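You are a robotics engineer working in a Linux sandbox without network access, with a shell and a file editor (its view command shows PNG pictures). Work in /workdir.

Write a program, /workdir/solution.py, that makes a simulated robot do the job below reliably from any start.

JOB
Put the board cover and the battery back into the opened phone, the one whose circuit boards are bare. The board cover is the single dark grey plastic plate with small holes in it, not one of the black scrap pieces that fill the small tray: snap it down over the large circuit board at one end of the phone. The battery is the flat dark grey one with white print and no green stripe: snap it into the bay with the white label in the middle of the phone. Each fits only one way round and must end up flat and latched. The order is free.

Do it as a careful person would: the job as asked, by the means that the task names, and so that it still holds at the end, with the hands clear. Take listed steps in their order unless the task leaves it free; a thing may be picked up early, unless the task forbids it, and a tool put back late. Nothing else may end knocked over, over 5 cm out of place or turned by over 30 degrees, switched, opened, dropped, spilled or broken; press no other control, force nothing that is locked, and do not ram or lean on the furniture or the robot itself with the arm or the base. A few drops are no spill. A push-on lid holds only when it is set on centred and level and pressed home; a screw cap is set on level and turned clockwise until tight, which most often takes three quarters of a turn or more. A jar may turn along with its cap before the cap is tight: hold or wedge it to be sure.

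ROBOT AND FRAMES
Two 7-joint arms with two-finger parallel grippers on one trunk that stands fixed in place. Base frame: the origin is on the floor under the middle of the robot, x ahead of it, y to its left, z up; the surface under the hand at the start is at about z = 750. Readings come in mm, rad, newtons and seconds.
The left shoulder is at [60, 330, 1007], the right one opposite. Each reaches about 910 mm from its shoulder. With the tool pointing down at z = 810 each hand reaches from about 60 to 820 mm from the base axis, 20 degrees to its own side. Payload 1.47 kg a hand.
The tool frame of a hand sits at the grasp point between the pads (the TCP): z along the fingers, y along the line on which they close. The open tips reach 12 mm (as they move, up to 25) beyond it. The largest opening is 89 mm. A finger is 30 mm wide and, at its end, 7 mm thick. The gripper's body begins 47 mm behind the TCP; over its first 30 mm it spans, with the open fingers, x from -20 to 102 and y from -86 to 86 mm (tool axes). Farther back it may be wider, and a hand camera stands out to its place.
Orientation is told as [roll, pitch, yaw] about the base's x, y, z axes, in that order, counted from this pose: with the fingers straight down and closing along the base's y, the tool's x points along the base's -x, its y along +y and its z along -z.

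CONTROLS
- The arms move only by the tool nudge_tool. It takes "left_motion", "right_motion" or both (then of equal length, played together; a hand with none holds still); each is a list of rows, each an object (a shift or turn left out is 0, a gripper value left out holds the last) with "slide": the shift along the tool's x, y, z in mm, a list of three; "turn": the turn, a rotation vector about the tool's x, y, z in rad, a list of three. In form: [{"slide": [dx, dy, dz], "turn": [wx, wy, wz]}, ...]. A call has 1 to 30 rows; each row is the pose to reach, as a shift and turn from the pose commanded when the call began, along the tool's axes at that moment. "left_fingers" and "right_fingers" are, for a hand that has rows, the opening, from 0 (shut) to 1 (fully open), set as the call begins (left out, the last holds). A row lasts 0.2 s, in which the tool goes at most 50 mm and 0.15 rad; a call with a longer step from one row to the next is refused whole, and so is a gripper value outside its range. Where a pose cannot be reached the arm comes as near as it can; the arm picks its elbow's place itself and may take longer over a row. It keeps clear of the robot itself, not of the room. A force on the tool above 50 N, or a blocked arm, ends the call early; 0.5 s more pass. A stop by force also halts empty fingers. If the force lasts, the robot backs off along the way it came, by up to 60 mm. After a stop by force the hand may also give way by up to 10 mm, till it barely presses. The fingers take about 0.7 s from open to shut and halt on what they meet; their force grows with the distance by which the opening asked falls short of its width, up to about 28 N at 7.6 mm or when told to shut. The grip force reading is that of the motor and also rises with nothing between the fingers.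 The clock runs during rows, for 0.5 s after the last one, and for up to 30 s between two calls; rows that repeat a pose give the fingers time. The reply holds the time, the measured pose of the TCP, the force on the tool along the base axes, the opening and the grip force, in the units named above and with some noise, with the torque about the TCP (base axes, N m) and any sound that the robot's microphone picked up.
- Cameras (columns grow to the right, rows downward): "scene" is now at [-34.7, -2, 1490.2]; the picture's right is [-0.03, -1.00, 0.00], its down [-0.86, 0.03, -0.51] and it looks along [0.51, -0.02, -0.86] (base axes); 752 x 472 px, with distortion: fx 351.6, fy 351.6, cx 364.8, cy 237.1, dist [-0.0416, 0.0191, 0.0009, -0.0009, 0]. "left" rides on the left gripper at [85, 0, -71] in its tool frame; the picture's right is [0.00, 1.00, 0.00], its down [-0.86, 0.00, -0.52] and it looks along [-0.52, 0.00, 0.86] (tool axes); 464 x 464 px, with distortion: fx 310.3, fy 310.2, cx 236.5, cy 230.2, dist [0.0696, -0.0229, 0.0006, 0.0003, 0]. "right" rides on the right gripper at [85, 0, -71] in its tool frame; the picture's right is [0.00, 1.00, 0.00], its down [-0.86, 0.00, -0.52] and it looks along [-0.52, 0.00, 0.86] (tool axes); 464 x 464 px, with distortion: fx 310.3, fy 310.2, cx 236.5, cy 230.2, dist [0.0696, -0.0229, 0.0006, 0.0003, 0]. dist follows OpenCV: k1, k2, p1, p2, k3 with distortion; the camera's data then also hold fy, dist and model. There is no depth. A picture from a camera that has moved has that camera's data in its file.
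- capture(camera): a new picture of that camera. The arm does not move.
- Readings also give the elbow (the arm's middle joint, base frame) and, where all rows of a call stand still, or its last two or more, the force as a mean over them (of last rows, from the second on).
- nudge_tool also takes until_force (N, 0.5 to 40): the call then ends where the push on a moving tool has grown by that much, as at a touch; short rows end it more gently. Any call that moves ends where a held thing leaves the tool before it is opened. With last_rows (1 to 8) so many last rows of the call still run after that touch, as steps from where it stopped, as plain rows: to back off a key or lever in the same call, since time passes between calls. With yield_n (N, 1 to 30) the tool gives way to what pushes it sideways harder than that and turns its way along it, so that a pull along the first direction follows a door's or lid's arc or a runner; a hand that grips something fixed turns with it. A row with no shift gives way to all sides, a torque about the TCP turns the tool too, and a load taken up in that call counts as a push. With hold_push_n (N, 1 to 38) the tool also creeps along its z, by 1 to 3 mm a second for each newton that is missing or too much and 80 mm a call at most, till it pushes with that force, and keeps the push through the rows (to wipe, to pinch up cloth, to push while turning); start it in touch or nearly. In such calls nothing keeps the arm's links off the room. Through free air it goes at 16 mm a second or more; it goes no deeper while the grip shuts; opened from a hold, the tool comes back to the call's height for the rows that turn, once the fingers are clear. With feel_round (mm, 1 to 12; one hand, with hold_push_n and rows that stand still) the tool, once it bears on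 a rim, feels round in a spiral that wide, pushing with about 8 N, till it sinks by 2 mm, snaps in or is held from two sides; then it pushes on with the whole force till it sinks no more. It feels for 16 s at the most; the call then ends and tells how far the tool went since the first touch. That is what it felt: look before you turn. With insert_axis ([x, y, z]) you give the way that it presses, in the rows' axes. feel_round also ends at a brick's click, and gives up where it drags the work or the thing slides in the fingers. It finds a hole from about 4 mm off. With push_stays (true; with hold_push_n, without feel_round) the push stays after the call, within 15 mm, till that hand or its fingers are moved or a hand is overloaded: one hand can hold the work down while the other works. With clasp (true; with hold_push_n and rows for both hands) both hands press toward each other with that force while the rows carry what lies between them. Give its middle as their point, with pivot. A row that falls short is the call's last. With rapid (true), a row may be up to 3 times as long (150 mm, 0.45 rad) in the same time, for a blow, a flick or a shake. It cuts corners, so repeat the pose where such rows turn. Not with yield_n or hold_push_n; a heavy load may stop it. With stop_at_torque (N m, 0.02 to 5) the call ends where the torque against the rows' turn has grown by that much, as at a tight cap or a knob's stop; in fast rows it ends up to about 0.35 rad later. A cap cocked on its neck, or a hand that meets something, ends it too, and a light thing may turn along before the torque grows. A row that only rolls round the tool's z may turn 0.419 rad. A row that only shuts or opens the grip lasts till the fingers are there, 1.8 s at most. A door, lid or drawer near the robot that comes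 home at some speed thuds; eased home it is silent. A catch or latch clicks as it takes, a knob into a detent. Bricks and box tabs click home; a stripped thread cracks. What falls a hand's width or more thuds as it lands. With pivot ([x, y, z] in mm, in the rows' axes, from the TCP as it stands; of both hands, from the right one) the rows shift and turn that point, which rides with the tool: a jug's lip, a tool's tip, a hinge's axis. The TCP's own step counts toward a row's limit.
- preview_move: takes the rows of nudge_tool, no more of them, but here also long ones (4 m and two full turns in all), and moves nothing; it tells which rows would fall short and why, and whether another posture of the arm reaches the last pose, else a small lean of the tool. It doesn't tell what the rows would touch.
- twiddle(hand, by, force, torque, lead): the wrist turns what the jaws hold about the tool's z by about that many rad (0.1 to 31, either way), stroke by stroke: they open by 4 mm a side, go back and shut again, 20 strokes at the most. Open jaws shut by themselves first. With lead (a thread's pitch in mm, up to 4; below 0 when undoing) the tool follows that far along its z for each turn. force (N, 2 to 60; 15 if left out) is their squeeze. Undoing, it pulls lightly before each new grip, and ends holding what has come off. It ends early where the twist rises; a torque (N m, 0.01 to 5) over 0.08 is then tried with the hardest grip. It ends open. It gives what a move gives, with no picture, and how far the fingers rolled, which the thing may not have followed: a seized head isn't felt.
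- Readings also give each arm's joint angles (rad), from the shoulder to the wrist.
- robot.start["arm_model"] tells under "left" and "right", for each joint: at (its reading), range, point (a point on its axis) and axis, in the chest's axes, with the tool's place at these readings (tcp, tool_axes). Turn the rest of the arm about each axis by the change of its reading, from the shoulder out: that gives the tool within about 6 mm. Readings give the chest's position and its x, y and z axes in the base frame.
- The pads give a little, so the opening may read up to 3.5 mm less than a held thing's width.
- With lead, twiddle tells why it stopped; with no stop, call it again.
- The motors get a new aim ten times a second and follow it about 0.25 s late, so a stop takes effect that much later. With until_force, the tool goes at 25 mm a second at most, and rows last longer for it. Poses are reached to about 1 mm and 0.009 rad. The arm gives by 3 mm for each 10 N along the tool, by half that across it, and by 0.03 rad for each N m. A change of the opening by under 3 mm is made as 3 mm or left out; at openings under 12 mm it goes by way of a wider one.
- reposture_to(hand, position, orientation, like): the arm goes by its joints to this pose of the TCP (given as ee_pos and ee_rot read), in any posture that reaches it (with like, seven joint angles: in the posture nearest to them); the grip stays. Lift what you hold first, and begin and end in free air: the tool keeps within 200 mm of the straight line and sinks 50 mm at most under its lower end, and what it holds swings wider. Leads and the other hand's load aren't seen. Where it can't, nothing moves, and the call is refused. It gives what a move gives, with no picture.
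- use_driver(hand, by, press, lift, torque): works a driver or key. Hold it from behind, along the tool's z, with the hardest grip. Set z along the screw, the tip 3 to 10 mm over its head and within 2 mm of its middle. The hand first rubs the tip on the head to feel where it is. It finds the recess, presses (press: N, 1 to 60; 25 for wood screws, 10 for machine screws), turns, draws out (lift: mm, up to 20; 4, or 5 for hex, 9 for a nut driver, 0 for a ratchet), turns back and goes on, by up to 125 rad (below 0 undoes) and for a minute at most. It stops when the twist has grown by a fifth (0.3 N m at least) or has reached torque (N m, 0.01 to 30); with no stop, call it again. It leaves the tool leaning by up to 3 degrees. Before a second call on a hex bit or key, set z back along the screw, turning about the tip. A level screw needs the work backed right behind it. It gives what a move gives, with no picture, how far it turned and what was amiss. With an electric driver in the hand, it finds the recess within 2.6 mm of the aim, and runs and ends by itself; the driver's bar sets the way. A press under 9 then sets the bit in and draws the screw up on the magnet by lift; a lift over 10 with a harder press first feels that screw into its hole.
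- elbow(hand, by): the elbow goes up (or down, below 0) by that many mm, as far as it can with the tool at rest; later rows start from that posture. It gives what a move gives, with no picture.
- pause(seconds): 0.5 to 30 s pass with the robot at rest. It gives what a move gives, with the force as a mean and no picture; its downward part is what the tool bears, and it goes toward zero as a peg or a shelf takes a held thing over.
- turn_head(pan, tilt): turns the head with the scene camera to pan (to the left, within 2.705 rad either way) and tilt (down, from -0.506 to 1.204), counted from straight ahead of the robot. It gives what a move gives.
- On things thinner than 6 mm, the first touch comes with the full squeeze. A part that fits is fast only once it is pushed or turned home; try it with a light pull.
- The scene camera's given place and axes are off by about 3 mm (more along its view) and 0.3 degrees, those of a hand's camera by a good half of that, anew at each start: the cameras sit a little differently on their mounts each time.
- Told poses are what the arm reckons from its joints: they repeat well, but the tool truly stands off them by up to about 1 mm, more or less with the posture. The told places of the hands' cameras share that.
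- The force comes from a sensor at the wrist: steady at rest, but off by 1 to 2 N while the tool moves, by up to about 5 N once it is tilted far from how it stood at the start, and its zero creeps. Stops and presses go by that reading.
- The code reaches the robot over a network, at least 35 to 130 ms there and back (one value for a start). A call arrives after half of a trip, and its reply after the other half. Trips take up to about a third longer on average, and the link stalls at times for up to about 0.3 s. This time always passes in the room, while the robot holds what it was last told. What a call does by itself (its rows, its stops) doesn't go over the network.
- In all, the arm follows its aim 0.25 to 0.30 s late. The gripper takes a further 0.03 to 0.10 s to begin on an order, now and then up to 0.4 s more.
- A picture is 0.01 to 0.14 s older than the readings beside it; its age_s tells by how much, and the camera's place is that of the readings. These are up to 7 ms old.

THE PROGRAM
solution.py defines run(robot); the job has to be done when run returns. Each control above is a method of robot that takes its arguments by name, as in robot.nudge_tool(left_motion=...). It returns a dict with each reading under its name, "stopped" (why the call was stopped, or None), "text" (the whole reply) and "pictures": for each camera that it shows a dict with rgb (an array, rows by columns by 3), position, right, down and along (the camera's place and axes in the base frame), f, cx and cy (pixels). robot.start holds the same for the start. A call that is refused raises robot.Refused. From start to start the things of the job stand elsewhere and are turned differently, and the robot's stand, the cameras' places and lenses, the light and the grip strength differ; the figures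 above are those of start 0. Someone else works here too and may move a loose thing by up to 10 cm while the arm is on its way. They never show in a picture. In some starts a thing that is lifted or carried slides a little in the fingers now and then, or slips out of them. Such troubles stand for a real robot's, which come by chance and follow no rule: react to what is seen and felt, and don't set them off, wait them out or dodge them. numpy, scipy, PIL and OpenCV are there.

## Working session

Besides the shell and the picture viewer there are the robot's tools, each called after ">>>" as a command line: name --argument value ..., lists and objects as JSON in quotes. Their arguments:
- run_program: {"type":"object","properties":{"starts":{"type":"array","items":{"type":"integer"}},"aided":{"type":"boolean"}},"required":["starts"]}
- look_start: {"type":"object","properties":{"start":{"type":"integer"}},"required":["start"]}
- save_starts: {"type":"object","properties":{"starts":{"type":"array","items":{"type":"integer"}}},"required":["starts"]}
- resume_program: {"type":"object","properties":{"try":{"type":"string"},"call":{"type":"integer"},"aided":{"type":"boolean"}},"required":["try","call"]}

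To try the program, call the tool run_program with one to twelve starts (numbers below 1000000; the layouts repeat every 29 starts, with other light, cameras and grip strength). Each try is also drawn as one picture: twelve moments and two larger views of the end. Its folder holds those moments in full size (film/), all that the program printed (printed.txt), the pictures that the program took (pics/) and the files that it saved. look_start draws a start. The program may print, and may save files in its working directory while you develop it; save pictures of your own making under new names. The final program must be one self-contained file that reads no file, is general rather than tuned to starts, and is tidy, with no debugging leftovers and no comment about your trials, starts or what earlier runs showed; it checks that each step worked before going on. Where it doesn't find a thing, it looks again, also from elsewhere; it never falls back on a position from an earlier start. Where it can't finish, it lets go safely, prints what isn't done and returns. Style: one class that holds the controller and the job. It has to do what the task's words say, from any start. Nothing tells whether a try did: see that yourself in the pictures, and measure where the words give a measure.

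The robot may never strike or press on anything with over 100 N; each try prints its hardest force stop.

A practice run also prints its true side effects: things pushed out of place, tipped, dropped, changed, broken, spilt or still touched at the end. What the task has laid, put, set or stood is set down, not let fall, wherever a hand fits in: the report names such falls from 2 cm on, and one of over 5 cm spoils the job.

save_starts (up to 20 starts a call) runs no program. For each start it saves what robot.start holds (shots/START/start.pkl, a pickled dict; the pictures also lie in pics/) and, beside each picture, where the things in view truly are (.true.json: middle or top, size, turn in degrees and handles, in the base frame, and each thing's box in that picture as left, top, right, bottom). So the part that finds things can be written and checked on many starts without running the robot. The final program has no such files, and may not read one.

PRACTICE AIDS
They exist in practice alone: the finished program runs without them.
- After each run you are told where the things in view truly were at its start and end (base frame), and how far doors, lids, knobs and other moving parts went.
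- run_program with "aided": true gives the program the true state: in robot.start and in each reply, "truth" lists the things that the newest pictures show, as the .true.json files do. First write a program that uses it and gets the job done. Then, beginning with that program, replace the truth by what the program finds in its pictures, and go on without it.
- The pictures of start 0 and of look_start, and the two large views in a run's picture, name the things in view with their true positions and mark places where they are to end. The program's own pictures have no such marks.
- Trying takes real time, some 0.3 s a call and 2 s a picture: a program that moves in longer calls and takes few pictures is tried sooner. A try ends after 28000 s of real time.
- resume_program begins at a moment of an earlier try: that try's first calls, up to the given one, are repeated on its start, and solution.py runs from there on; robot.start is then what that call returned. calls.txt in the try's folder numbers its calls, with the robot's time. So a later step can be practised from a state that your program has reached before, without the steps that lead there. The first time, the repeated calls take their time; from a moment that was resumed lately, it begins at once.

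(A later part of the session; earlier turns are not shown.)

>>> run_program --starts '[1013,1014,1015,1016,1017,1018,1019,1020,1021]'

```text
start 1013: the program ran to its end; ended at 179 s after 128 calls; force stops 0; side effects: none; picture: runs/042_start1013/film.png
truly, at the start (base frame, mm): opened phone middle [596.0, 42.0, 753.0], turned -94.0 degrees; curved tweezers middle [621.0, -230.0, 758.0], turned 138.0 degrees; curved tweezers leg middle [630.0, -229.0, 756.0], turned to -0.0 degrees (shut 0.0, open 6.0); metal spudger middle [631.0, -180.0, 754.0], turned -158.0 degrees; blue double brush middle [638.0, -153.0, 759.0], turned -63.0 degrees; old phone battery middle [490.0, -100.0, 753.0], turned 90.0 degrees; charger switch middle [625.0, -399.0, 770.0], slid to 0.0 (shut 0.0, open 14.0); black board cover middle [490.0, 100.0, 752.0], turned 90.0 degrees; precision screwdriver middle [694.0, -93.0, 757.0], turned -144.0 degrees; long volume key middle [563.0, 92.0, 754.0], slid to -0.0 (shut 0.0, open 1.0); square rubber cap middle [736.0, -102.0, 751.0], turned -55.0 degrees; flat wooden brush middle [761.0, -166.0, 754.0], turned -7.0 degrees; small speckled brush middle [786.0, -261.0, 753.0], turned 2.0 degrees; green toothbrush middle [773.0, -304.0, 758.0], turned -13.0 degrees; battery charger middle [664.0, -434.0, 758.0], turned -90.0 degrees; red screwdriver middle [806.0, -245.0, 757.0], turned 8.0 degrees
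truly, at the end (base frame, mm): opened phone middle [600.0, 40.0, 753.0], turned -95.0 degrees; charger switch middle [625.0, -399.0, 770.0], slid to 0.0 (shut 0.0, open 14.0); battery charger middle [664.0, -434.0, 758.0], turned -90.0 degrees; new phone battery middle [500.0, -550.0, 753.0], turned -78.0 degrees; curved tweezers middle [621.0, -230.0, 758.0], turned 138.0 degrees; curved tweezers leg middle [630.0, -229.0, 756.0], turned to -0.0 degrees (shut 0.0, open 6.0); black desk bin middle [783.0, 502.0, 810.0], turned -90.0 degrees; speaker module middle [750.0, 330.0, 752.0], turned -90.0 degrees; metal spudger middle [631.0, -180.0, 754.0], turned -158.0 degrees; green toothbrush middle [773.0, -304.0, 758.0], turned -13.0 degrees; blue double brush middle [638.0, -153.0, 759.0], turned -63.0 degrees; long maroon brush middle [780.0, -276.0, 755.0], turned 0.0 degrees; steel parts dish middle [510.0, -670.0, 771.0], turned -90.0 degrees; small speckled brush middle [786.0, -261.0, 753.0], turned 2.0 degrees; red screwdriver middle [806.0, -245.0, 757.0], turned 8.0 degrees; broad tweezers leg middle [787.0, -232.0, 756.0], turned to -0.0 degrees (shut 0.0, open 4.0)
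truly, parts that move: curved tweezers leg turns from 0 (shut) to 6 (open) degrees: -0 at the start, -0 to -0 on the way, -0 at the end; charger switch slides from 0 (shut) to 14 (open) mm: 0 at the start, 0 to 0 on the way, 0 at the end; long volume key slides from 0 (shut) to 1 (open) mm: -0 at the start, -0 to -0 on the way, -0 at the end; broad tweezers leg turns from 0 (shut) to 4 (open) degrees: -0 at the start, -0 to -0 on the way, -0 at the end; screwdriver swivel turns from 0 (shut) to 360 (open) degrees: 0 at the start, 0 to 0 on the way, 0 at the end; phone power key slides from 0 (shut) to 1 (open) mm: -0 at the start, -0 to -0 on the way, -0 at the end
The board cover is latched in the phone.
Setback: the battery slipped out of the fingers
The battery is latched in the phone.

start 1014: the program ran to its end; ended at 198 s after 146 calls; force stops 0; side effects: none; picture: runs/042_start1014/film.png
truly, at the start (base frame, mm): opened phone middle [618.0, -17.0, 753.0], turned 91.0 degrees; old phone battery middle [540.0, -150.0, 753.0], turned 90.0 degrees; metal spudger middle [681.0, -230.0, 754.0], turned -158.0 degrees; curved tweezers middle [671.0, -280.0, 758.0], turned 138.0 degrees; curved tweezers leg middle [680.0, -279.0, 756.0], turned to -0.0 degrees (shut 0.0, open 6.0); blue double brush middle [688.0, -203.0, 759.0], turned -63.0 degrees; black board cover middle [540.0, 50.0, 752.0], turned 90.0 degrees; charger switch middle [675.0, -449.0, 770.0], slid to 0.0 (shut 0.0, open 14.0); precision screwdriver middle [744.0, -143.0, 757.0], turned -144.0 degrees; flat wooden brush middle [811.0, -216.0, 754.0], turned -7.0 degrees; battery charger middle [714.0, -484.0, 758.0], turned -90.0 degrees; screwdriver swivel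 middle [800.0, -102.0, 758.0], turned to 0.0 degrees (shut 0.0, open 360.0); big yellow screwdriver middle [870.0, -197.0, 758.0], turned -6.0 degrees; small speckled brush middle [836.0, -311.0, 753.0], turned 2.0 degrees; green toothbrush middle [823.0, -354.0, 758.0], turned -13.0 degrees; red screwdriver middle [856.0, -295.0, 757.0], turned 8.0 degrees
truly, at the end (base frame, mm): opened phone middle [621.0, -17.0, 753.0], turned 91.0 degrees; charger switch middle [675.0, -449.0, 770.0], slid to 0.0 (shut 0.0, open 14.0); curved tweezers middle [671.0, -280.0, 758.0], turned 138.0 degrees; curved tweezers leg middle [680.0, -279.0, 756.0], turned to -0.0 degrees (shut 0.0, open 6.0); battery charger middle [714.0, -484.0, 758.0], turned -90.0 degrees; new phone battery middle [550.0, -600.0, 753.0], turned -78.0 degrees; metal spudger middle [681.0, -230.0, 754.0], turned -158.0 degrees; blue double brush middle [688.0, -203.0, 759.0], turned -63.0 degrees; black desk bin middle [833.0, 452.0, 810.0], turned -90.0 degrees; green toothbrush middle [823.0, -354.0, 758.0], turned -13.0 degrees; speaker module middle [800.0, 280.0, 752.0], turned -90.0 degrees; long maroon brush middle [830.0, -326.0, 755.0], turned 0.0 degrees; small speckled brush middle [836.0, -311.0, 753.0], turned 2.0 degrees; red screwdriver middle [856.0, -295.0, 757.0], turned 8.0 degrees; broad tweezers leg middle [837.0, -282.0, 756.0], turned to -0.0 degrees (shut 0.0, open 4.0); broad tweezers middle [832.0, -284.0, 752.0], turned -159.0 degrees
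truly, parts that move: curved tweezers leg turns from 0 (shut) to 6 (open) degrees: -0 at the start, -0 to -0 on the way, -0 at the end; charger switch slides from 0 (shut) to 14 (open) mm: 0 at the start, 0 to 0 on the way, 0 at the end; screwdriver swivel turns from 0 (shut) to 360 (open) degrees: 0 at the start, 0 to 0 on the way, 0 at the end; broad tweezers leg turns from 0 (shut) to 4 (open) degrees: -0 at the start, -0 to -0 on the way, -0 at the end; phone power key slides from 0 (shut) to 1 (open) mm: -0 at the start, -0 to -0 on the way, -0 at the end; long volume key slides from 0 (shut) to 1 (open) mm: -0 at the start, -0 to -0 on the way, -0 at the end; straight tweezers leg turns from 0 (shut) to 8 (open) degrees: -0 at the start, -0 to -0 on the way, -0 at the end
The board cover is latched in the phone.
Setback: the battery slipped out of the fingers
Setback: the battery slipped out of the fingers
The battery is latched in the phone.

start 1015: the program ran to its end; ended at 147 s after 104 calls; force stops 0; side effects: none; picture: runs/042_start1015/film.png
truly, at the start (base frame, mm): opened phone middle [595.0, 83.0, 753.0], turned 116.0 degrees; old phone battery middle [490.0, -100.0, 753.0], turned 90.0 degrees; black board cover middle [490.0, 100.0, 752.0], turned 90.0 degrees; metal spudger middle [631.0, -180.0, 754.0], turned -158.0 degrees; blue double brush middle [638.0, -152.0, 759.0], turned -63.0 degrees; curved tweezers middle [622.0, -230.0, 758.0], turned 138.0 degrees; curved tweezers leg middle [631.0, -229.0, 756.0], turned to -0.0 degrees (shut 0.0, open 6.0); precision screwdriver middle [694.0, -93.0, 757.0], turned -144.0 degrees; white back cover middle [718.0, 96.0, 754.0], turned 136.0 degrees; speaker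 module middle [750.0, 330.0, 752.0], turned -90.0 degrees; charger switch middle [625.0, -399.0, 770.0], slid to 0.0 (shut 0.0, open 14.0); screwdriver swivel middle [750.0, -52.0, 758.0], turned to 0.0 degrees (shut 0.0, open 360.0); flat wooden brush middle [762.0, -166.0, 754.0], turned -7.0 degrees; big yellow screwdriver middle [820.0, -146.0, 758.0], turned -5.0 degrees; bottle cap middle [839.0, -75.0, 901.0], turned -90.0 degrees; black plastic pin middle [783.0, -75.0, 751.0], turned -4.0 degrees
truly, at the end (base frame, mm): opened phone middle [598.0, 81.0, 753.0], turned 116.0 degrees; charger switch middle [625.0, -399.0, 770.0], slid to 0.0 (shut 0.0, open 14.0); battery charger middle [664.0, -434.0, 758.0], turned -90.0 degrees; new phone battery middle [500.0, -550.0, 753.0], turned -78.0 degrees; curved tweezers middle [622.0, -230.0, 758.0], turned 138.0 degrees; curved tweezers leg middle [631.0, -229.0, 756.0], turned to -0.0 degrees (shut 0.0, open 6.0); black desk bin middle [783.0, 502.0, 810.0], turned -90.0 degrees; speaker module middle [750.0, 330.0, 752.0], turned -90.0 degrees; tiny black screw middle [676.0, 213.0, 751.0], turned 45.0 degrees; metal spudger middle [631.0, -180.0, 754.0], turned -158.0 degrees; green toothbrush middle [773.0, -303.0, 758.0], turned -13.0 degrees; blue double brush middle [638.0, -152.0, 759.0], turned -63.0 degrees; long maroon brush middle [781.0, -276.0, 755.0], turned 0.0 degrees; tiny black screw middle [683.0, 178.0, 751.0], turned -32.0 degrees; steel parts dish middle [510.0, -670.0, 771.0], turned -90.0 degrees; small speckled brush middle [786.0, -261.0, 753.0], turned 2.0 degrees
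truly, parts that move: curved tweezers leg turns from 0 (shut) to 6 (open) degrees: -0 at the start, -0 to -0 on the way, -0 at the end; charger switch slides from 0 (shut) to 14 (open) mm: 0 at the start, 0 to 0 on the way, 0 at the end; screwdriver swivel turns from 0 (shut) to 360 (open) degrees: 0 at the start, 0 to 0 on the way, 0 at the end; broad tweezers leg turns from 0 (shut) to 4 (open) degrees: -0 at the start, -0 to -0 on the way, -0 at the end; phone power key slides from 0 (shut) to 1 (open) mm: -0 at the start, -0 to -0 on the way, -0 at the end; long volume key slides from 0 (shut) to 1 (open) mm: -0 at the start, -0 to -0 on the way, -0 at the end; straight tweezers leg turns from 0 (shut) to 8 (open) degrees: -0 at the start, -0 to -0 on the way, -0 at the end
The board cover is latched in the phone.
The battery is latched in the phone.

start 1016: the program ran to its end; ended at 323 s after 231 calls; force stops 0; side effects: none; picture: runs/042_start1016/film.png
truly, at the start (base frame, mm): opened phone middle [670.0, -10.0, 753.0], turned -78.0 degrees; old phone battery middle [540.0, -150.0, 753.0], turned 90.0 degrees; metal spudger middle [681.0, -230.0, 754.0], turned -158.0 degrees; curved tweezers middle [671.0, -280.0, 758.0], turned 138.0 degrees; curved tweezers leg middle [680.0, -279.0, 756.0], turned to -0.0 degrees (shut 0.0, open 6.0); blue double brush middle [688.0, -203.0, 759.0], turned -63.0 degrees; black board cover middle [540.0, 50.0, 752.0], turned 90.0 degrees; long volume key middle [624.0, 29.0, 754.0], slid to -0.0 (shut 0.0, open 1.0); precision screwdriver middle [744.0, -143.0, 757.0], turned -144.0 degrees; speaker module middle [800.0, 280.0, 752.0], turned -90.0 degrees; battery charger middle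 [714.0, -484.0, 758.0], turned -90.0 degrees; flat wooden brush middle [811.0, -216.0, 754.0], turned -7.0 degrees; white back cover middle [768.0, 46.0, 754.0], turned 136.0 degrees; screwdriver swivel middle [800.0, -102.0, 758.0], turned to 0.0 degrees (shut 0.0, open 360.0); small speckled brush middle [836.0, -311.0, 753.0], turned 2.0 degrees; big yellow screwdriver middle [870.0, -197.0, 758.0], turned -6.0 degrees
truly, at the end (base frame, mm): opened phone middle [626.0, -55.0, 753.0], turned -75.0 degrees; charger switch middle [675.0, -449.0, 770.0], slid to 0.0 (shut 0.0, open 14.0); curved tweezers middle [671.0, -280.0, 758.0], turned 138.0 degrees; curved tweezers leg middle [680.0, -279.0, 756.0], turned to -0.0 degrees (shut 0.0, open 6.0); battery charger middle [714.0, -484.0, 758.0], turned -90.0 degrees; new phone battery middle [550.0, -600.0, 753.0], turned -78.0 degrees; metal spudger middle [681.0, -230.0, 754.0], turned -158.0 degrees; blue double brush middle [688.0, -203.0, 759.0], turned -63.0 degrees; black desk bin middle [833.0, 452.0, 810.0], turned -90.0 degrees; green toothbrush middle [823.0, -354.0, 758.0], turned -13.0 degrees; speaker module middle [800.0, 280.0, 752.0], turned -90.0 degrees; long maroon brush middle [830.0, -326.0, 755.0], turned 0.0 degrees; small speckled brush middle [836.0, -311.0, 753.0], turned 2.0 degrees; red screwdriver middle [856.0, -295.0, 757.0], turned 8.0 degrees; broad tweezers leg middle [837.0, -282.0, 756.0], turned to -0.0 degrees (shut 0.0, open 4.0); broad tweezers middle [832.0, -284.0, 752.0], turned -159.0 degrees
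truly, parts that move: curved tweezers leg turns from 0 (shut) to 6 (open) degrees: -0 at the start, -0 to -0 on the way, -0 at the end; long volume key slides from 0 (shut) to 1 (open) mm: -0 at the start, -0 to -0 on the way, -0 at the end; screwdriver swivel turns from 0 (shut) to 360 (open) degrees: 0 at the start, 0 to 0 on the way, 0 at the end; broad tweezers leg turns from 0 (shut) to 4 (open) degrees: -0 at the start, -0 to -0 on the way, -0 at the end; phone power key slides from 0 (shut) to 1 (open) mm: -0 at the start, -0 to -0 on the way, -0 at the end; straight tweezers leg turns from 0 (shut) to 8 (open) degrees: -0 at the start, -0 to -0 on the way, -0 at the end; charger switch slides from 0 (shut) to 14 (open) mm: 0 at the start, 0 to 0 on the way, 0 at the end
Setback: the board cover slipped out of the fingers
Setback: the fingers did not get hold of the board cover
Setback: the left hand cannot reach [ 646. -141.  787.]
The board cover is latched in the phone.
Setback: the battery slipped out of the fingers
The battery is latched in the phone.

start 1017: the program ran to its end; ended at 174 s after 115 calls; force stops 0; side effects: none; picture: runs/042_start1017/film.png
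truly, at the start (base frame, mm): opened phone middle [625.0, 9.0, 753.0], turned -86.0 degrees; curved tweezers middle [671.0, -230.0, 758.0], turned 138.0 degrees; curved tweezers leg middle [680.0, -229.0, 756.0], turned to -0.0 degrees (shut 0.0, open 6.0); charger switch middle [675.0, -399.0, 770.0], slid to 0.0 (shut 0.0, open 14.0); metal spudger middle [681.0, -180.0, 754.0], turned -158.0 degrees; black board cover middle [540.0, 100.0, 752.0], turned 90.0 degrees; blue double brush middle [688.0, -153.0, 759.0], turned -63.0 degrees; old phone battery middle [540.0, -100.0, 753.0], turned 90.0 degrees; long volume key middle [585.0, 54.0, 754.0], slid to -0.0 (shut 0.0, open 1.0); battery charger middle [714.0, -434.0, 758.0], turned -90.0 degrees; green toothbrush middle [823.0, -304.0, 758.0], turned -13.0 degrees; small speckled brush middle [836.0, -261.0, 753.0], turned 2.0 degrees; long maroon brush middle [830.0, -276.0, 755.0], turned 0.0 degrees; red screwdriver middle [856.0, -245.0, 757.0], turned 8.0 degrees; broad tweezers leg middle [837.0, -232.0, 756.0], turned to -0.0 degrees (shut 0.0, open 4.0); precision screwdriver middle [744.0, -93.0, 757.0], turned -144.0 degrees
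truly, at the end (base frame, mm): opened phone middle [629.0, 6.0, 753.0], turned -86.0 degrees; charger switch middle [675.0, -399.0, 770.0], slid to 0.0 (shut 0.0, open 14.0); new phone battery middle [550.0, -550.0, 753.0], turned -78.0 degrees; battery charger middle [714.0, -434.0, 758.0], turned -90.0 degrees; curved tweezers middle [671.0, -230.0, 758.0], turned 138.0 degrees; curved tweezers leg middle [680.0, -229.0, 756.0], turned to -0.0 degrees (shut 0.0, open 6.0); metal spudger middle [681.0, -180.0, 754.0], turned -158.0 degrees; speaker module middle [800.0, 330.0, 752.0], turned -90.0 degrees; steel parts dish middle [560.0, -670.0, 771.0], turned -90.0 degrees; black desk bin middle [833.0, 502.0, 810.0], turned -90.0 degrees; blue double brush middle [688.0, -153.0, 759.0], turned -63.0 degrees; green toothbrush middle [823.0, -304.0, 758.0], turned -13.0 degrees; long maroon brush middle [830.0, -276.0, 755.0], turned 0.0 degrees; small speckled brush middle [836.0, -261.0, 753.0], turned 2.0 degrees; red screwdriver middle [856.0, -245.0, 757.0], turned 8.0 degrees; broad tweezers leg middle [837.0, -232.0, 756.0], turned to -0.0 degrees (shut 0.0, open 4.0)
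truly, parts that move: curved tweezers leg turns from 0 (shut) to 6 (open) degrees: -0 at the start, -0 to -0 on the way, -0 at the end; charger switch slides from 0 (shut) to 14 (open) mm: 0 at the start, 0 to 0 on the way, 0 at the end; long volume key slides from 0 (shut) to 1 (open) mm: -0 at the start, -0 to -0 on the way, -0 at the end; broad tweezers leg turns from 0 (shut) to 4 (open) degrees: -0 at the start, -0 to -0 on the way, -0 at the end; screwdriver swivel turns from 0 (shut) to 360 (open) degrees: 0 at the start, 0 to 0 on the way, 0 at the end; phone power key slides from 0 (shut) to 1 (open) mm: -0 at the start, -0 to -0 on the way, -0 at the end; straight tweezers leg turns from 0 (shut) to 8 (open) degrees: -0 at the start, -0 to -0 on the way, -0 at the end
The board cover is latched in the phone.
The battery is latched in the phone.

start 1018: the program ran to its end; ended at 163 s after 129 calls; force stops 0; side effects: none; picture: runs/042_start1018/film.png
truly, at the start (base frame, mm): opened phone middle [651.0, 53.0, 753.0], turned 94.0 degrees; old phone battery middle [540.0, -100.0, 753.0], turned 90.0 degrees; curved tweezers middle [671.0, -230.0, 758.0], turned 138.0 degrees; curved tweezers leg middle [680.0, -229.0, 756.0], turned to -0.0 degrees (shut 0.0, open 6.0); black board cover middle [540.0, 100.0, 752.0], turned 90.0 degrees; metal spudger middle [681.0, -180.0, 754.0], turned -158.0 degrees; blue double brush middle [688.0, -153.0, 759.0], turned -63.0 degrees; speaker module middle [800.0, 330.0, 752.0], turned -90.0 degrees; white back cover middle [768.0, 96.0, 754.0], turned 136.0 degrees; battery charger middle [714.0, -434.0, 758.0], turned -90.0 degrees; new phone battery middle [550.0, -550.0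, 753.0], turned -78.0 degrees; precision screwdriver middle [744.0, -93.0, 757.0], turned -144.0 degrees; green toothbrush middle [823.0, -304.0, 758.0], turned -13.0 degrees; small speckled brush middle [836.0, -261.0, 753.0], turned 2.0 degrees; flat wooden brush middle [811.0, -166.0, 754.0], turned -7.0 degrees; long maroon brush middle [830.0, -276.0, 755.0], turned 0.0 degrees
truly, at the end (base frame, mm): opened phone middle [654.0, 52.0, 753.0], turned 93.0 degrees; charger switch middle [675.0, -399.0, 770.0], slid to 0.0 (shut 0.0, open 14.0); new phone battery middle [550.0, -550.0, 753.0], turned -78.0 degrees; battery charger middle [714.0, -434.0, 758.0], turned -90.0 degrees; curved tweezers middle [671.0, -230.0, 758.0], turned 138.0 degrees; curved tweezers leg middle [680.0, -229.0, 756.0], turned to -0.0 degrees (shut 0.0, open 6.0); metal spudger middle [681.0, -180.0, 754.0], turned -158.0 degrees; tiny black screw middle [726.0, 213.0, 751.0], turned 45.0 degrees; steel parts dish middle [560.0, -670.0, 771.0], turned -90.0 degrees; speaker module middle [800.0, 330.0, 752.0], turned -90.0 degrees; black desk bin middle [833.0, 502.0, 810.0], turned -90.0 degrees; blue double brush middle [688.0, -153.0, 759.0], turned -63.0 degrees; green toothbrush middle [823.0, -304.0, 758.0], turned -13.0 degrees; long maroon brush middle [830.0, -276.0, 755.0], turned 0.0 degrees; small speckled brush middle [836.0, -261.0, 753.0], turned 2.0 degrees; red screwdriver middle [856.0, -245.0, 757.0], turned 8.0 degrees
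truly, parts that move: curved tweezers leg turns from 0 (shut) to 6 (open) degrees: -0 at the start, -0 to -0 on the way, -0 at the end; screwdriver swivel turns from 0 (shut) to 360 (open) degrees: 0 at the start, 0 to 0 on the way, 0 at the end; phone power key slides from 0 (shut) to 1 (open) mm: -0 at the start, -0 to -0 on the way, -0 at the end; long volume key slides from 0 (shut) to 1 (open) mm: -0 at the start, -0 to -0 on the way, -0 at the end; straight tweezers leg turns from 0 (shut) to 8 (open) degrees: -0 at the start, -0 to -0 on the way, -0 at the end; broad tweezers leg turns from 0 (shut) to 4 (open) degrees: -0 at the start, -0 to -0 on the way, -0 at the end; charger switch slides from 0 (shut) to 14 (open) mm: 0 at the start, 0 to 0 on the way, 0 at the end
The board cover is latched in the phone.
Setback: the battery slipped out of the fingers
Setback: the battery slipped out of the fingers
The battery is latched in the phone.

start 1019: the program ran to its end; ended at 159 s after 109 calls; force stops 0; side effects: none; picture: runs/042_start1019/film.png
truly, at the start (base frame, mm): opened phone middle [507.0, -65.0, 753.0], turned -177.0 degrees; black board cover middle [490.0, 50.0, 752.0], turned 90.0 degrees; old phone battery middle [490.0, -150.0, 753.0], turned 90.0 degrees; long volume key middle [553.0, -26.0, 754.0], slid to -0.0 (shut 0.0, open 1.0); metal spudger middle [631.0, -230.0, 754.0], turned -158.0 degrees; curved tweezers middle [621.0, -280.0, 758.0], turned 138.0 degrees; curved tweezers leg middle [630.0, -279.0, 756.0], turned to -0.0 degrees (shut 0.0, open 6.0); blue double brush middle [638.0, -203.0, 759.0], turned -63.0 degrees; charger switch middle [625.0, -449.0, 770.0], slid to 0.0 (shut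 0.0, open 14.0); white back cover middle [718.0, 46.0, 754.0], turned 136.0 degrees; precision screwdriver middle [694.0, -143.0, 757.0], turned -144.0 degrees; battery charger middle [664.0, -484.0, 758.0], turned -90.0 degrees; flat wooden brush middle [761.0, -216.0, 754.0], turned -7.0 degrees; speaker module middle [750.0, 280.0, 752.0], turned -90.0 degrees; small speckled brush middle [786.0, -311.0, 753.0], turned 2.0 degrees; screwdriver swivel middle [750.0, -102.0, 758.0], turned to 0.0 degrees (shut 0.0, open 360.0)
truly, at the end (base frame, mm): opened phone middle [509.0, -65.0, 753.0], turned -178.0 degrees; charger switch middle [625.0, -449.0, 770.0], slid to 0.0 (shut 0.0, open 14.0); battery charger middle [664.0, -484.0, 758.0], turned -90.0 degrees; curved tweezers middle [621.0, -280.0, 758.0], turned 138.0 degrees; curved tweezers leg middle [630.0, -279.0, 756.0], turned to -0.0 degrees (shut 0.0, open 6.0); metal spudger middle [631.0, -230.0, 754.0], turned -158.0 degrees; black desk bin middle [783.0, 452.0, 810.0], turned -90.0 degrees; blue double brush middle [638.0, -203.0, 759.0], turned -63.0 degrees; new phone battery middle [500.0, -600.0, 753.0], turned -78.0 degrees; green toothbrush middle [773.0, -354.0, 758.0], turned -13.0 degrees; speaker module middle [750.0, 280.0, 752.0], turned -90.0 degrees; long maroon brush middle [780.0, -326.0, 755.0], turned 0.0 degrees; small speckled brush middle [786.0, -311.0, 753.0], turned 2.0 degrees; red screwdriver middle [806.0, -295.0, 757.0], turned 8.0 degrees; broad tweezers leg middle [787.0, -282.0, 756.0], turned to -0.0 degrees (shut 0.0, open 4.0); broad tweezers middle [782.0, -284.0, 752.0], turned -159.0 degrees
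truly, parts that move: long volume key slides from 0 (shut) to 1 (open) mm: -0 at the start, -0 to -0 on the way, -0 at the end; curved tweezers leg turns from 0 (shut) to 6 (open) degrees: -0 at the start, -0 to -0 on the way, -0 at the end; charger switch slides from 0 (shut) to 14 (open) mm: 0 at the start, 0 to 0 on the way, 0 at the end; screwdriver swivel turns from 0 (shut) to 360 (open) degrees: 0 at the start, 0 to 0 on the way, 0 at the end; broad tweezers leg turns from 0 (shut) to 4 (open) degrees: -0 at the start, -0 to -0 on the way, -0 at the end; phone power key slides from 0 (shut) to 1 (open) mm: -0 at the start, -0 to -0 on the way, -0 at the end; straight tweezers leg turns from 0 (shut) to 8 (open) degrees: -0 at the start, -0 to -0 on the way, -0 at the end
The board cover is latched in the phone.
The battery is latched in the phone.

start 1020: the program ran to its end; ended at 146 s after 101 calls; force stops 0; side effects: none; picture: runs/042_start1020/film.png
truly, at the start (base frame, mm): opened phone middle [664.0, 36.0, 753.0], turned 90.0 degrees; black board cover middle [540.0, 100.0, 752.0], turned 90.0 degrees; old phone battery middle [540.0, -100.0, 753.0], turned 90.0 degrees; curved tweezers middle [671.0, -230.0, 758.0], turned 138.0 degrees; metal spudger middle [681.0, -180.0, 754.0], turned -158.0 degrees; curved tweezers leg middle [680.0, -229.0, 756.0], turned to -0.0 degrees (shut 0.0, open 6.0); blue double brush middle [688.0, -153.0, 759.0], turned -63.0 degrees; white back cover middle [768.0, 96.0, 754.0], turned 136.0 degrees; speaker module middle [800.0, 330.0, 752.0], turned -90.0 degrees; precision screwdriver middle [744.0, -93.0, 757.0], turned -144.0 degrees; battery charger middle [714.0, -434.0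, 758.0], turned -90.0 degrees; new phone battery middle [550.0, -550.0, 753.0], turned -78.0 degrees; flat wooden brush middle [811.0, -166.0, 754.0], turned -7.0 degrees; green toothbrush middle [823.0, -304.0, 758.0], turned -13.0 degrees; small speckled brush middle [836.0, -261.0, 753.0], turned 2.0 degrees
truly, at the end (base frame, mm): opened phone middle [667.0, 34.0, 753.0], turned 89.0 degrees; charger switch middle [675.0, -399.0, 770.0], slid to 0.0 (shut 0.0, open 14.0); new phone battery middle [550.0, -550.0, 753.0], turned -78.0 degrees; battery charger middle [714.0, -434.0, 758.0], turned -90.0 degrees; curved tweezers middle [671.0, -230.0, 758.0], turned 138.0 degrees; curved tweezers leg middle [680.0, -229.0, 756.0], turned to -0.0 degrees (shut 0.0, open 6.0); metal spudger middle [681.0, -180.0, 754.0], turned -158.0 degrees; speaker module middle [800.0, 330.0, 752.0], turned -90.0 degrees; steel parts dish middle [560.0, -670.0, 771.0], turned -90.0 degrees; black desk bin middle [833.0, 502.0, 810.0], turned -90.0 degrees; blue double brush middle [688.0, -153.0, 759.0], turned -63.0 degrees; green toothbrush middle [823.0, -304.0, 758.0], turned -13.0 degrees; long maroon brush middle [830.0, -276.0, 755.0], turned 0.0 degrees; small speckled brush middle [836.0, -261.0, 753.0], turned 2.0 degrees; red screwdriver middle [856.0, -245.0, 757.0], turned 8.0 degrees; broad tweezers leg middle [837.0, -232.0, 756.0], turned to -0.0 degrees (shut 0.0, open 4.0)
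truly, parts that move: curved tweezers leg turns from 0 (shut) to 6 (open) degrees: -0 at the start, -0 to -0 on the way, -0 at the end; screwdriver swivel turns from 0 (shut) to 360 (open) degrees: 0 at the start, 0 to 0 on the way, 0 at the end; phone power key slides from 0 (shut) to 1 (open) mm: -0 at the start, -0 to -0 on the way, -0 at the end; long volume key slides from 0 (shut) to 1 (open) mm: -0 at the start, -0 to -0 on the way, -0 at the end; straight tweezers leg turns from 0 (shut) to 8 (open) degrees: -0 at the start, -0 to -0 on the way, -0 at the end; broad tweezers leg turns from 0 (shut) to 4 (open) degrees: -0 at the start, -0 to -0 on the way, -0 at the end; charger switch slides from 0 (shut) to 14 (open) mm: 0 at the start, 0 to 0 on the way, 0 at the end
The board cover is latched in the phone.
The battery is latched in the phone.

start 1021: the program ran to its end; ended at 150 s after 105 calls; force stops 0; side effects: none; picture: runs/042_start1021/film.png
truly, at the start (base frame, mm): opened phone middle [656.0, 54.0, 753.0], turned 0.0 degrees; curved tweezers middle [721.0, -180.0, 758.0], turned 138.0 degrees; curved tweezers leg middle [731.0, -179.0, 756.0], turned to -0.0 degrees (shut 0.0, open 6.0); charger switch middle [725.0, -349.0, 770.0], slid to 0.0 (shut 0.0, open 14.0); old phone battery middle [590.0, -50.0, 753.0], turned 90.0 degrees; metal spudger middle [731.0, -130.0, 754.0], turned -158.0 degrees; blue double brush middle [738.0, -103.0, 759.0], turned -63.0 degrees; battery charger middle [764.0, -384.0, 758.0], turned -90.0 degrees; black board cover middle [590.0, 150.0, 752.0], turned 90.0 degrees; phone power key middle [624.0, 17.0, 754.0], slid to -0.0 (shut 0.0, open 1.0); new phone battery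 middle [600.0, -500.0, 753.0], turned -78.0 degrees; green toothbrush middle [873.0, -254.0, 758.0], turned -13.0 degrees; precision screwdriver middle [794.0, -43.0, 757.0], turned -144.0 degrees; small speckled brush middle [886.0, -211.0, 753.0], turned 2.0 degrees; long maroon brush middle [881.0, -226.0, 755.0], turned 0.0 degrees; red screwdriver middle [906.0, -195.0, 757.0], turned 8.0 degrees
truly, at the end (base frame, mm): opened phone middle [660.0, 52.0, 753.0], turned 0.0 degrees; new phone battery middle [600.0, -500.0, 753.0], turned -78.0 degrees; charger switch middle [725.0, -349.0, 770.0], slid to 0.0 (shut 0.0, open 14.0); battery charger middle [764.0, -384.0, 758.0], turned -90.0 degrees; steel parts dish middle [610.0, -620.0, 771.0], turned -90.0 degrees; curved tweezers middle [721.0, -180.0, 758.0], turned 138.0 degrees; curved tweezers leg middle [730.0, -179.0, 756.0], turned to -0.0 degrees (shut 0.0, open 6.0); speaker module middle [850.0, 380.0, 752.0], turned -90.0 degrees; metal spudger middle [731.0, -130.0, 754.0], turned -158.0 degrees; black desk bin middle [883.0, 552.0, 810.0], turned -90.0 degrees; blue double brush middle [738.0, -103.0, 759.0], turned -63.0 degrees; green toothbrush middle [873.0, -254.0, 758.0], turned -13.0 degrees; black board cover middle [614.0, 52.0, 757.0], turned -1.0 degrees
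truly, parts that move: curved tweezers leg turns from 0 (shut) to 6 (open) degrees: -0 at the start, -0 to -0 on the way, -0 at the end; charger switch slides from 0 (shut) to 14 (open) mm: 0 at the start, 0 to 0 on the way, 0 at the end; phone power key slides from 0 (shut) to 1 (open) mm: -0 at the start, -0 to -0 on the way, -0 at the end; long volume key slides from 0 (shut) to 1 (open) mm: -0 at the start, -0 to -0 on the way, -0 at the end; screwdriver swivel turns from 0 (shut) to 360 (open) degrees: 0 at the start, 0 to 0 on the way, 0 at the end; straight tweezers leg turns from 0 (shut) to 8 (open) degrees: -0 at the start, -0 to -0 on the way, -0 at the end
The board cover is latched in the phone.
The battery is latched in the phone.
```

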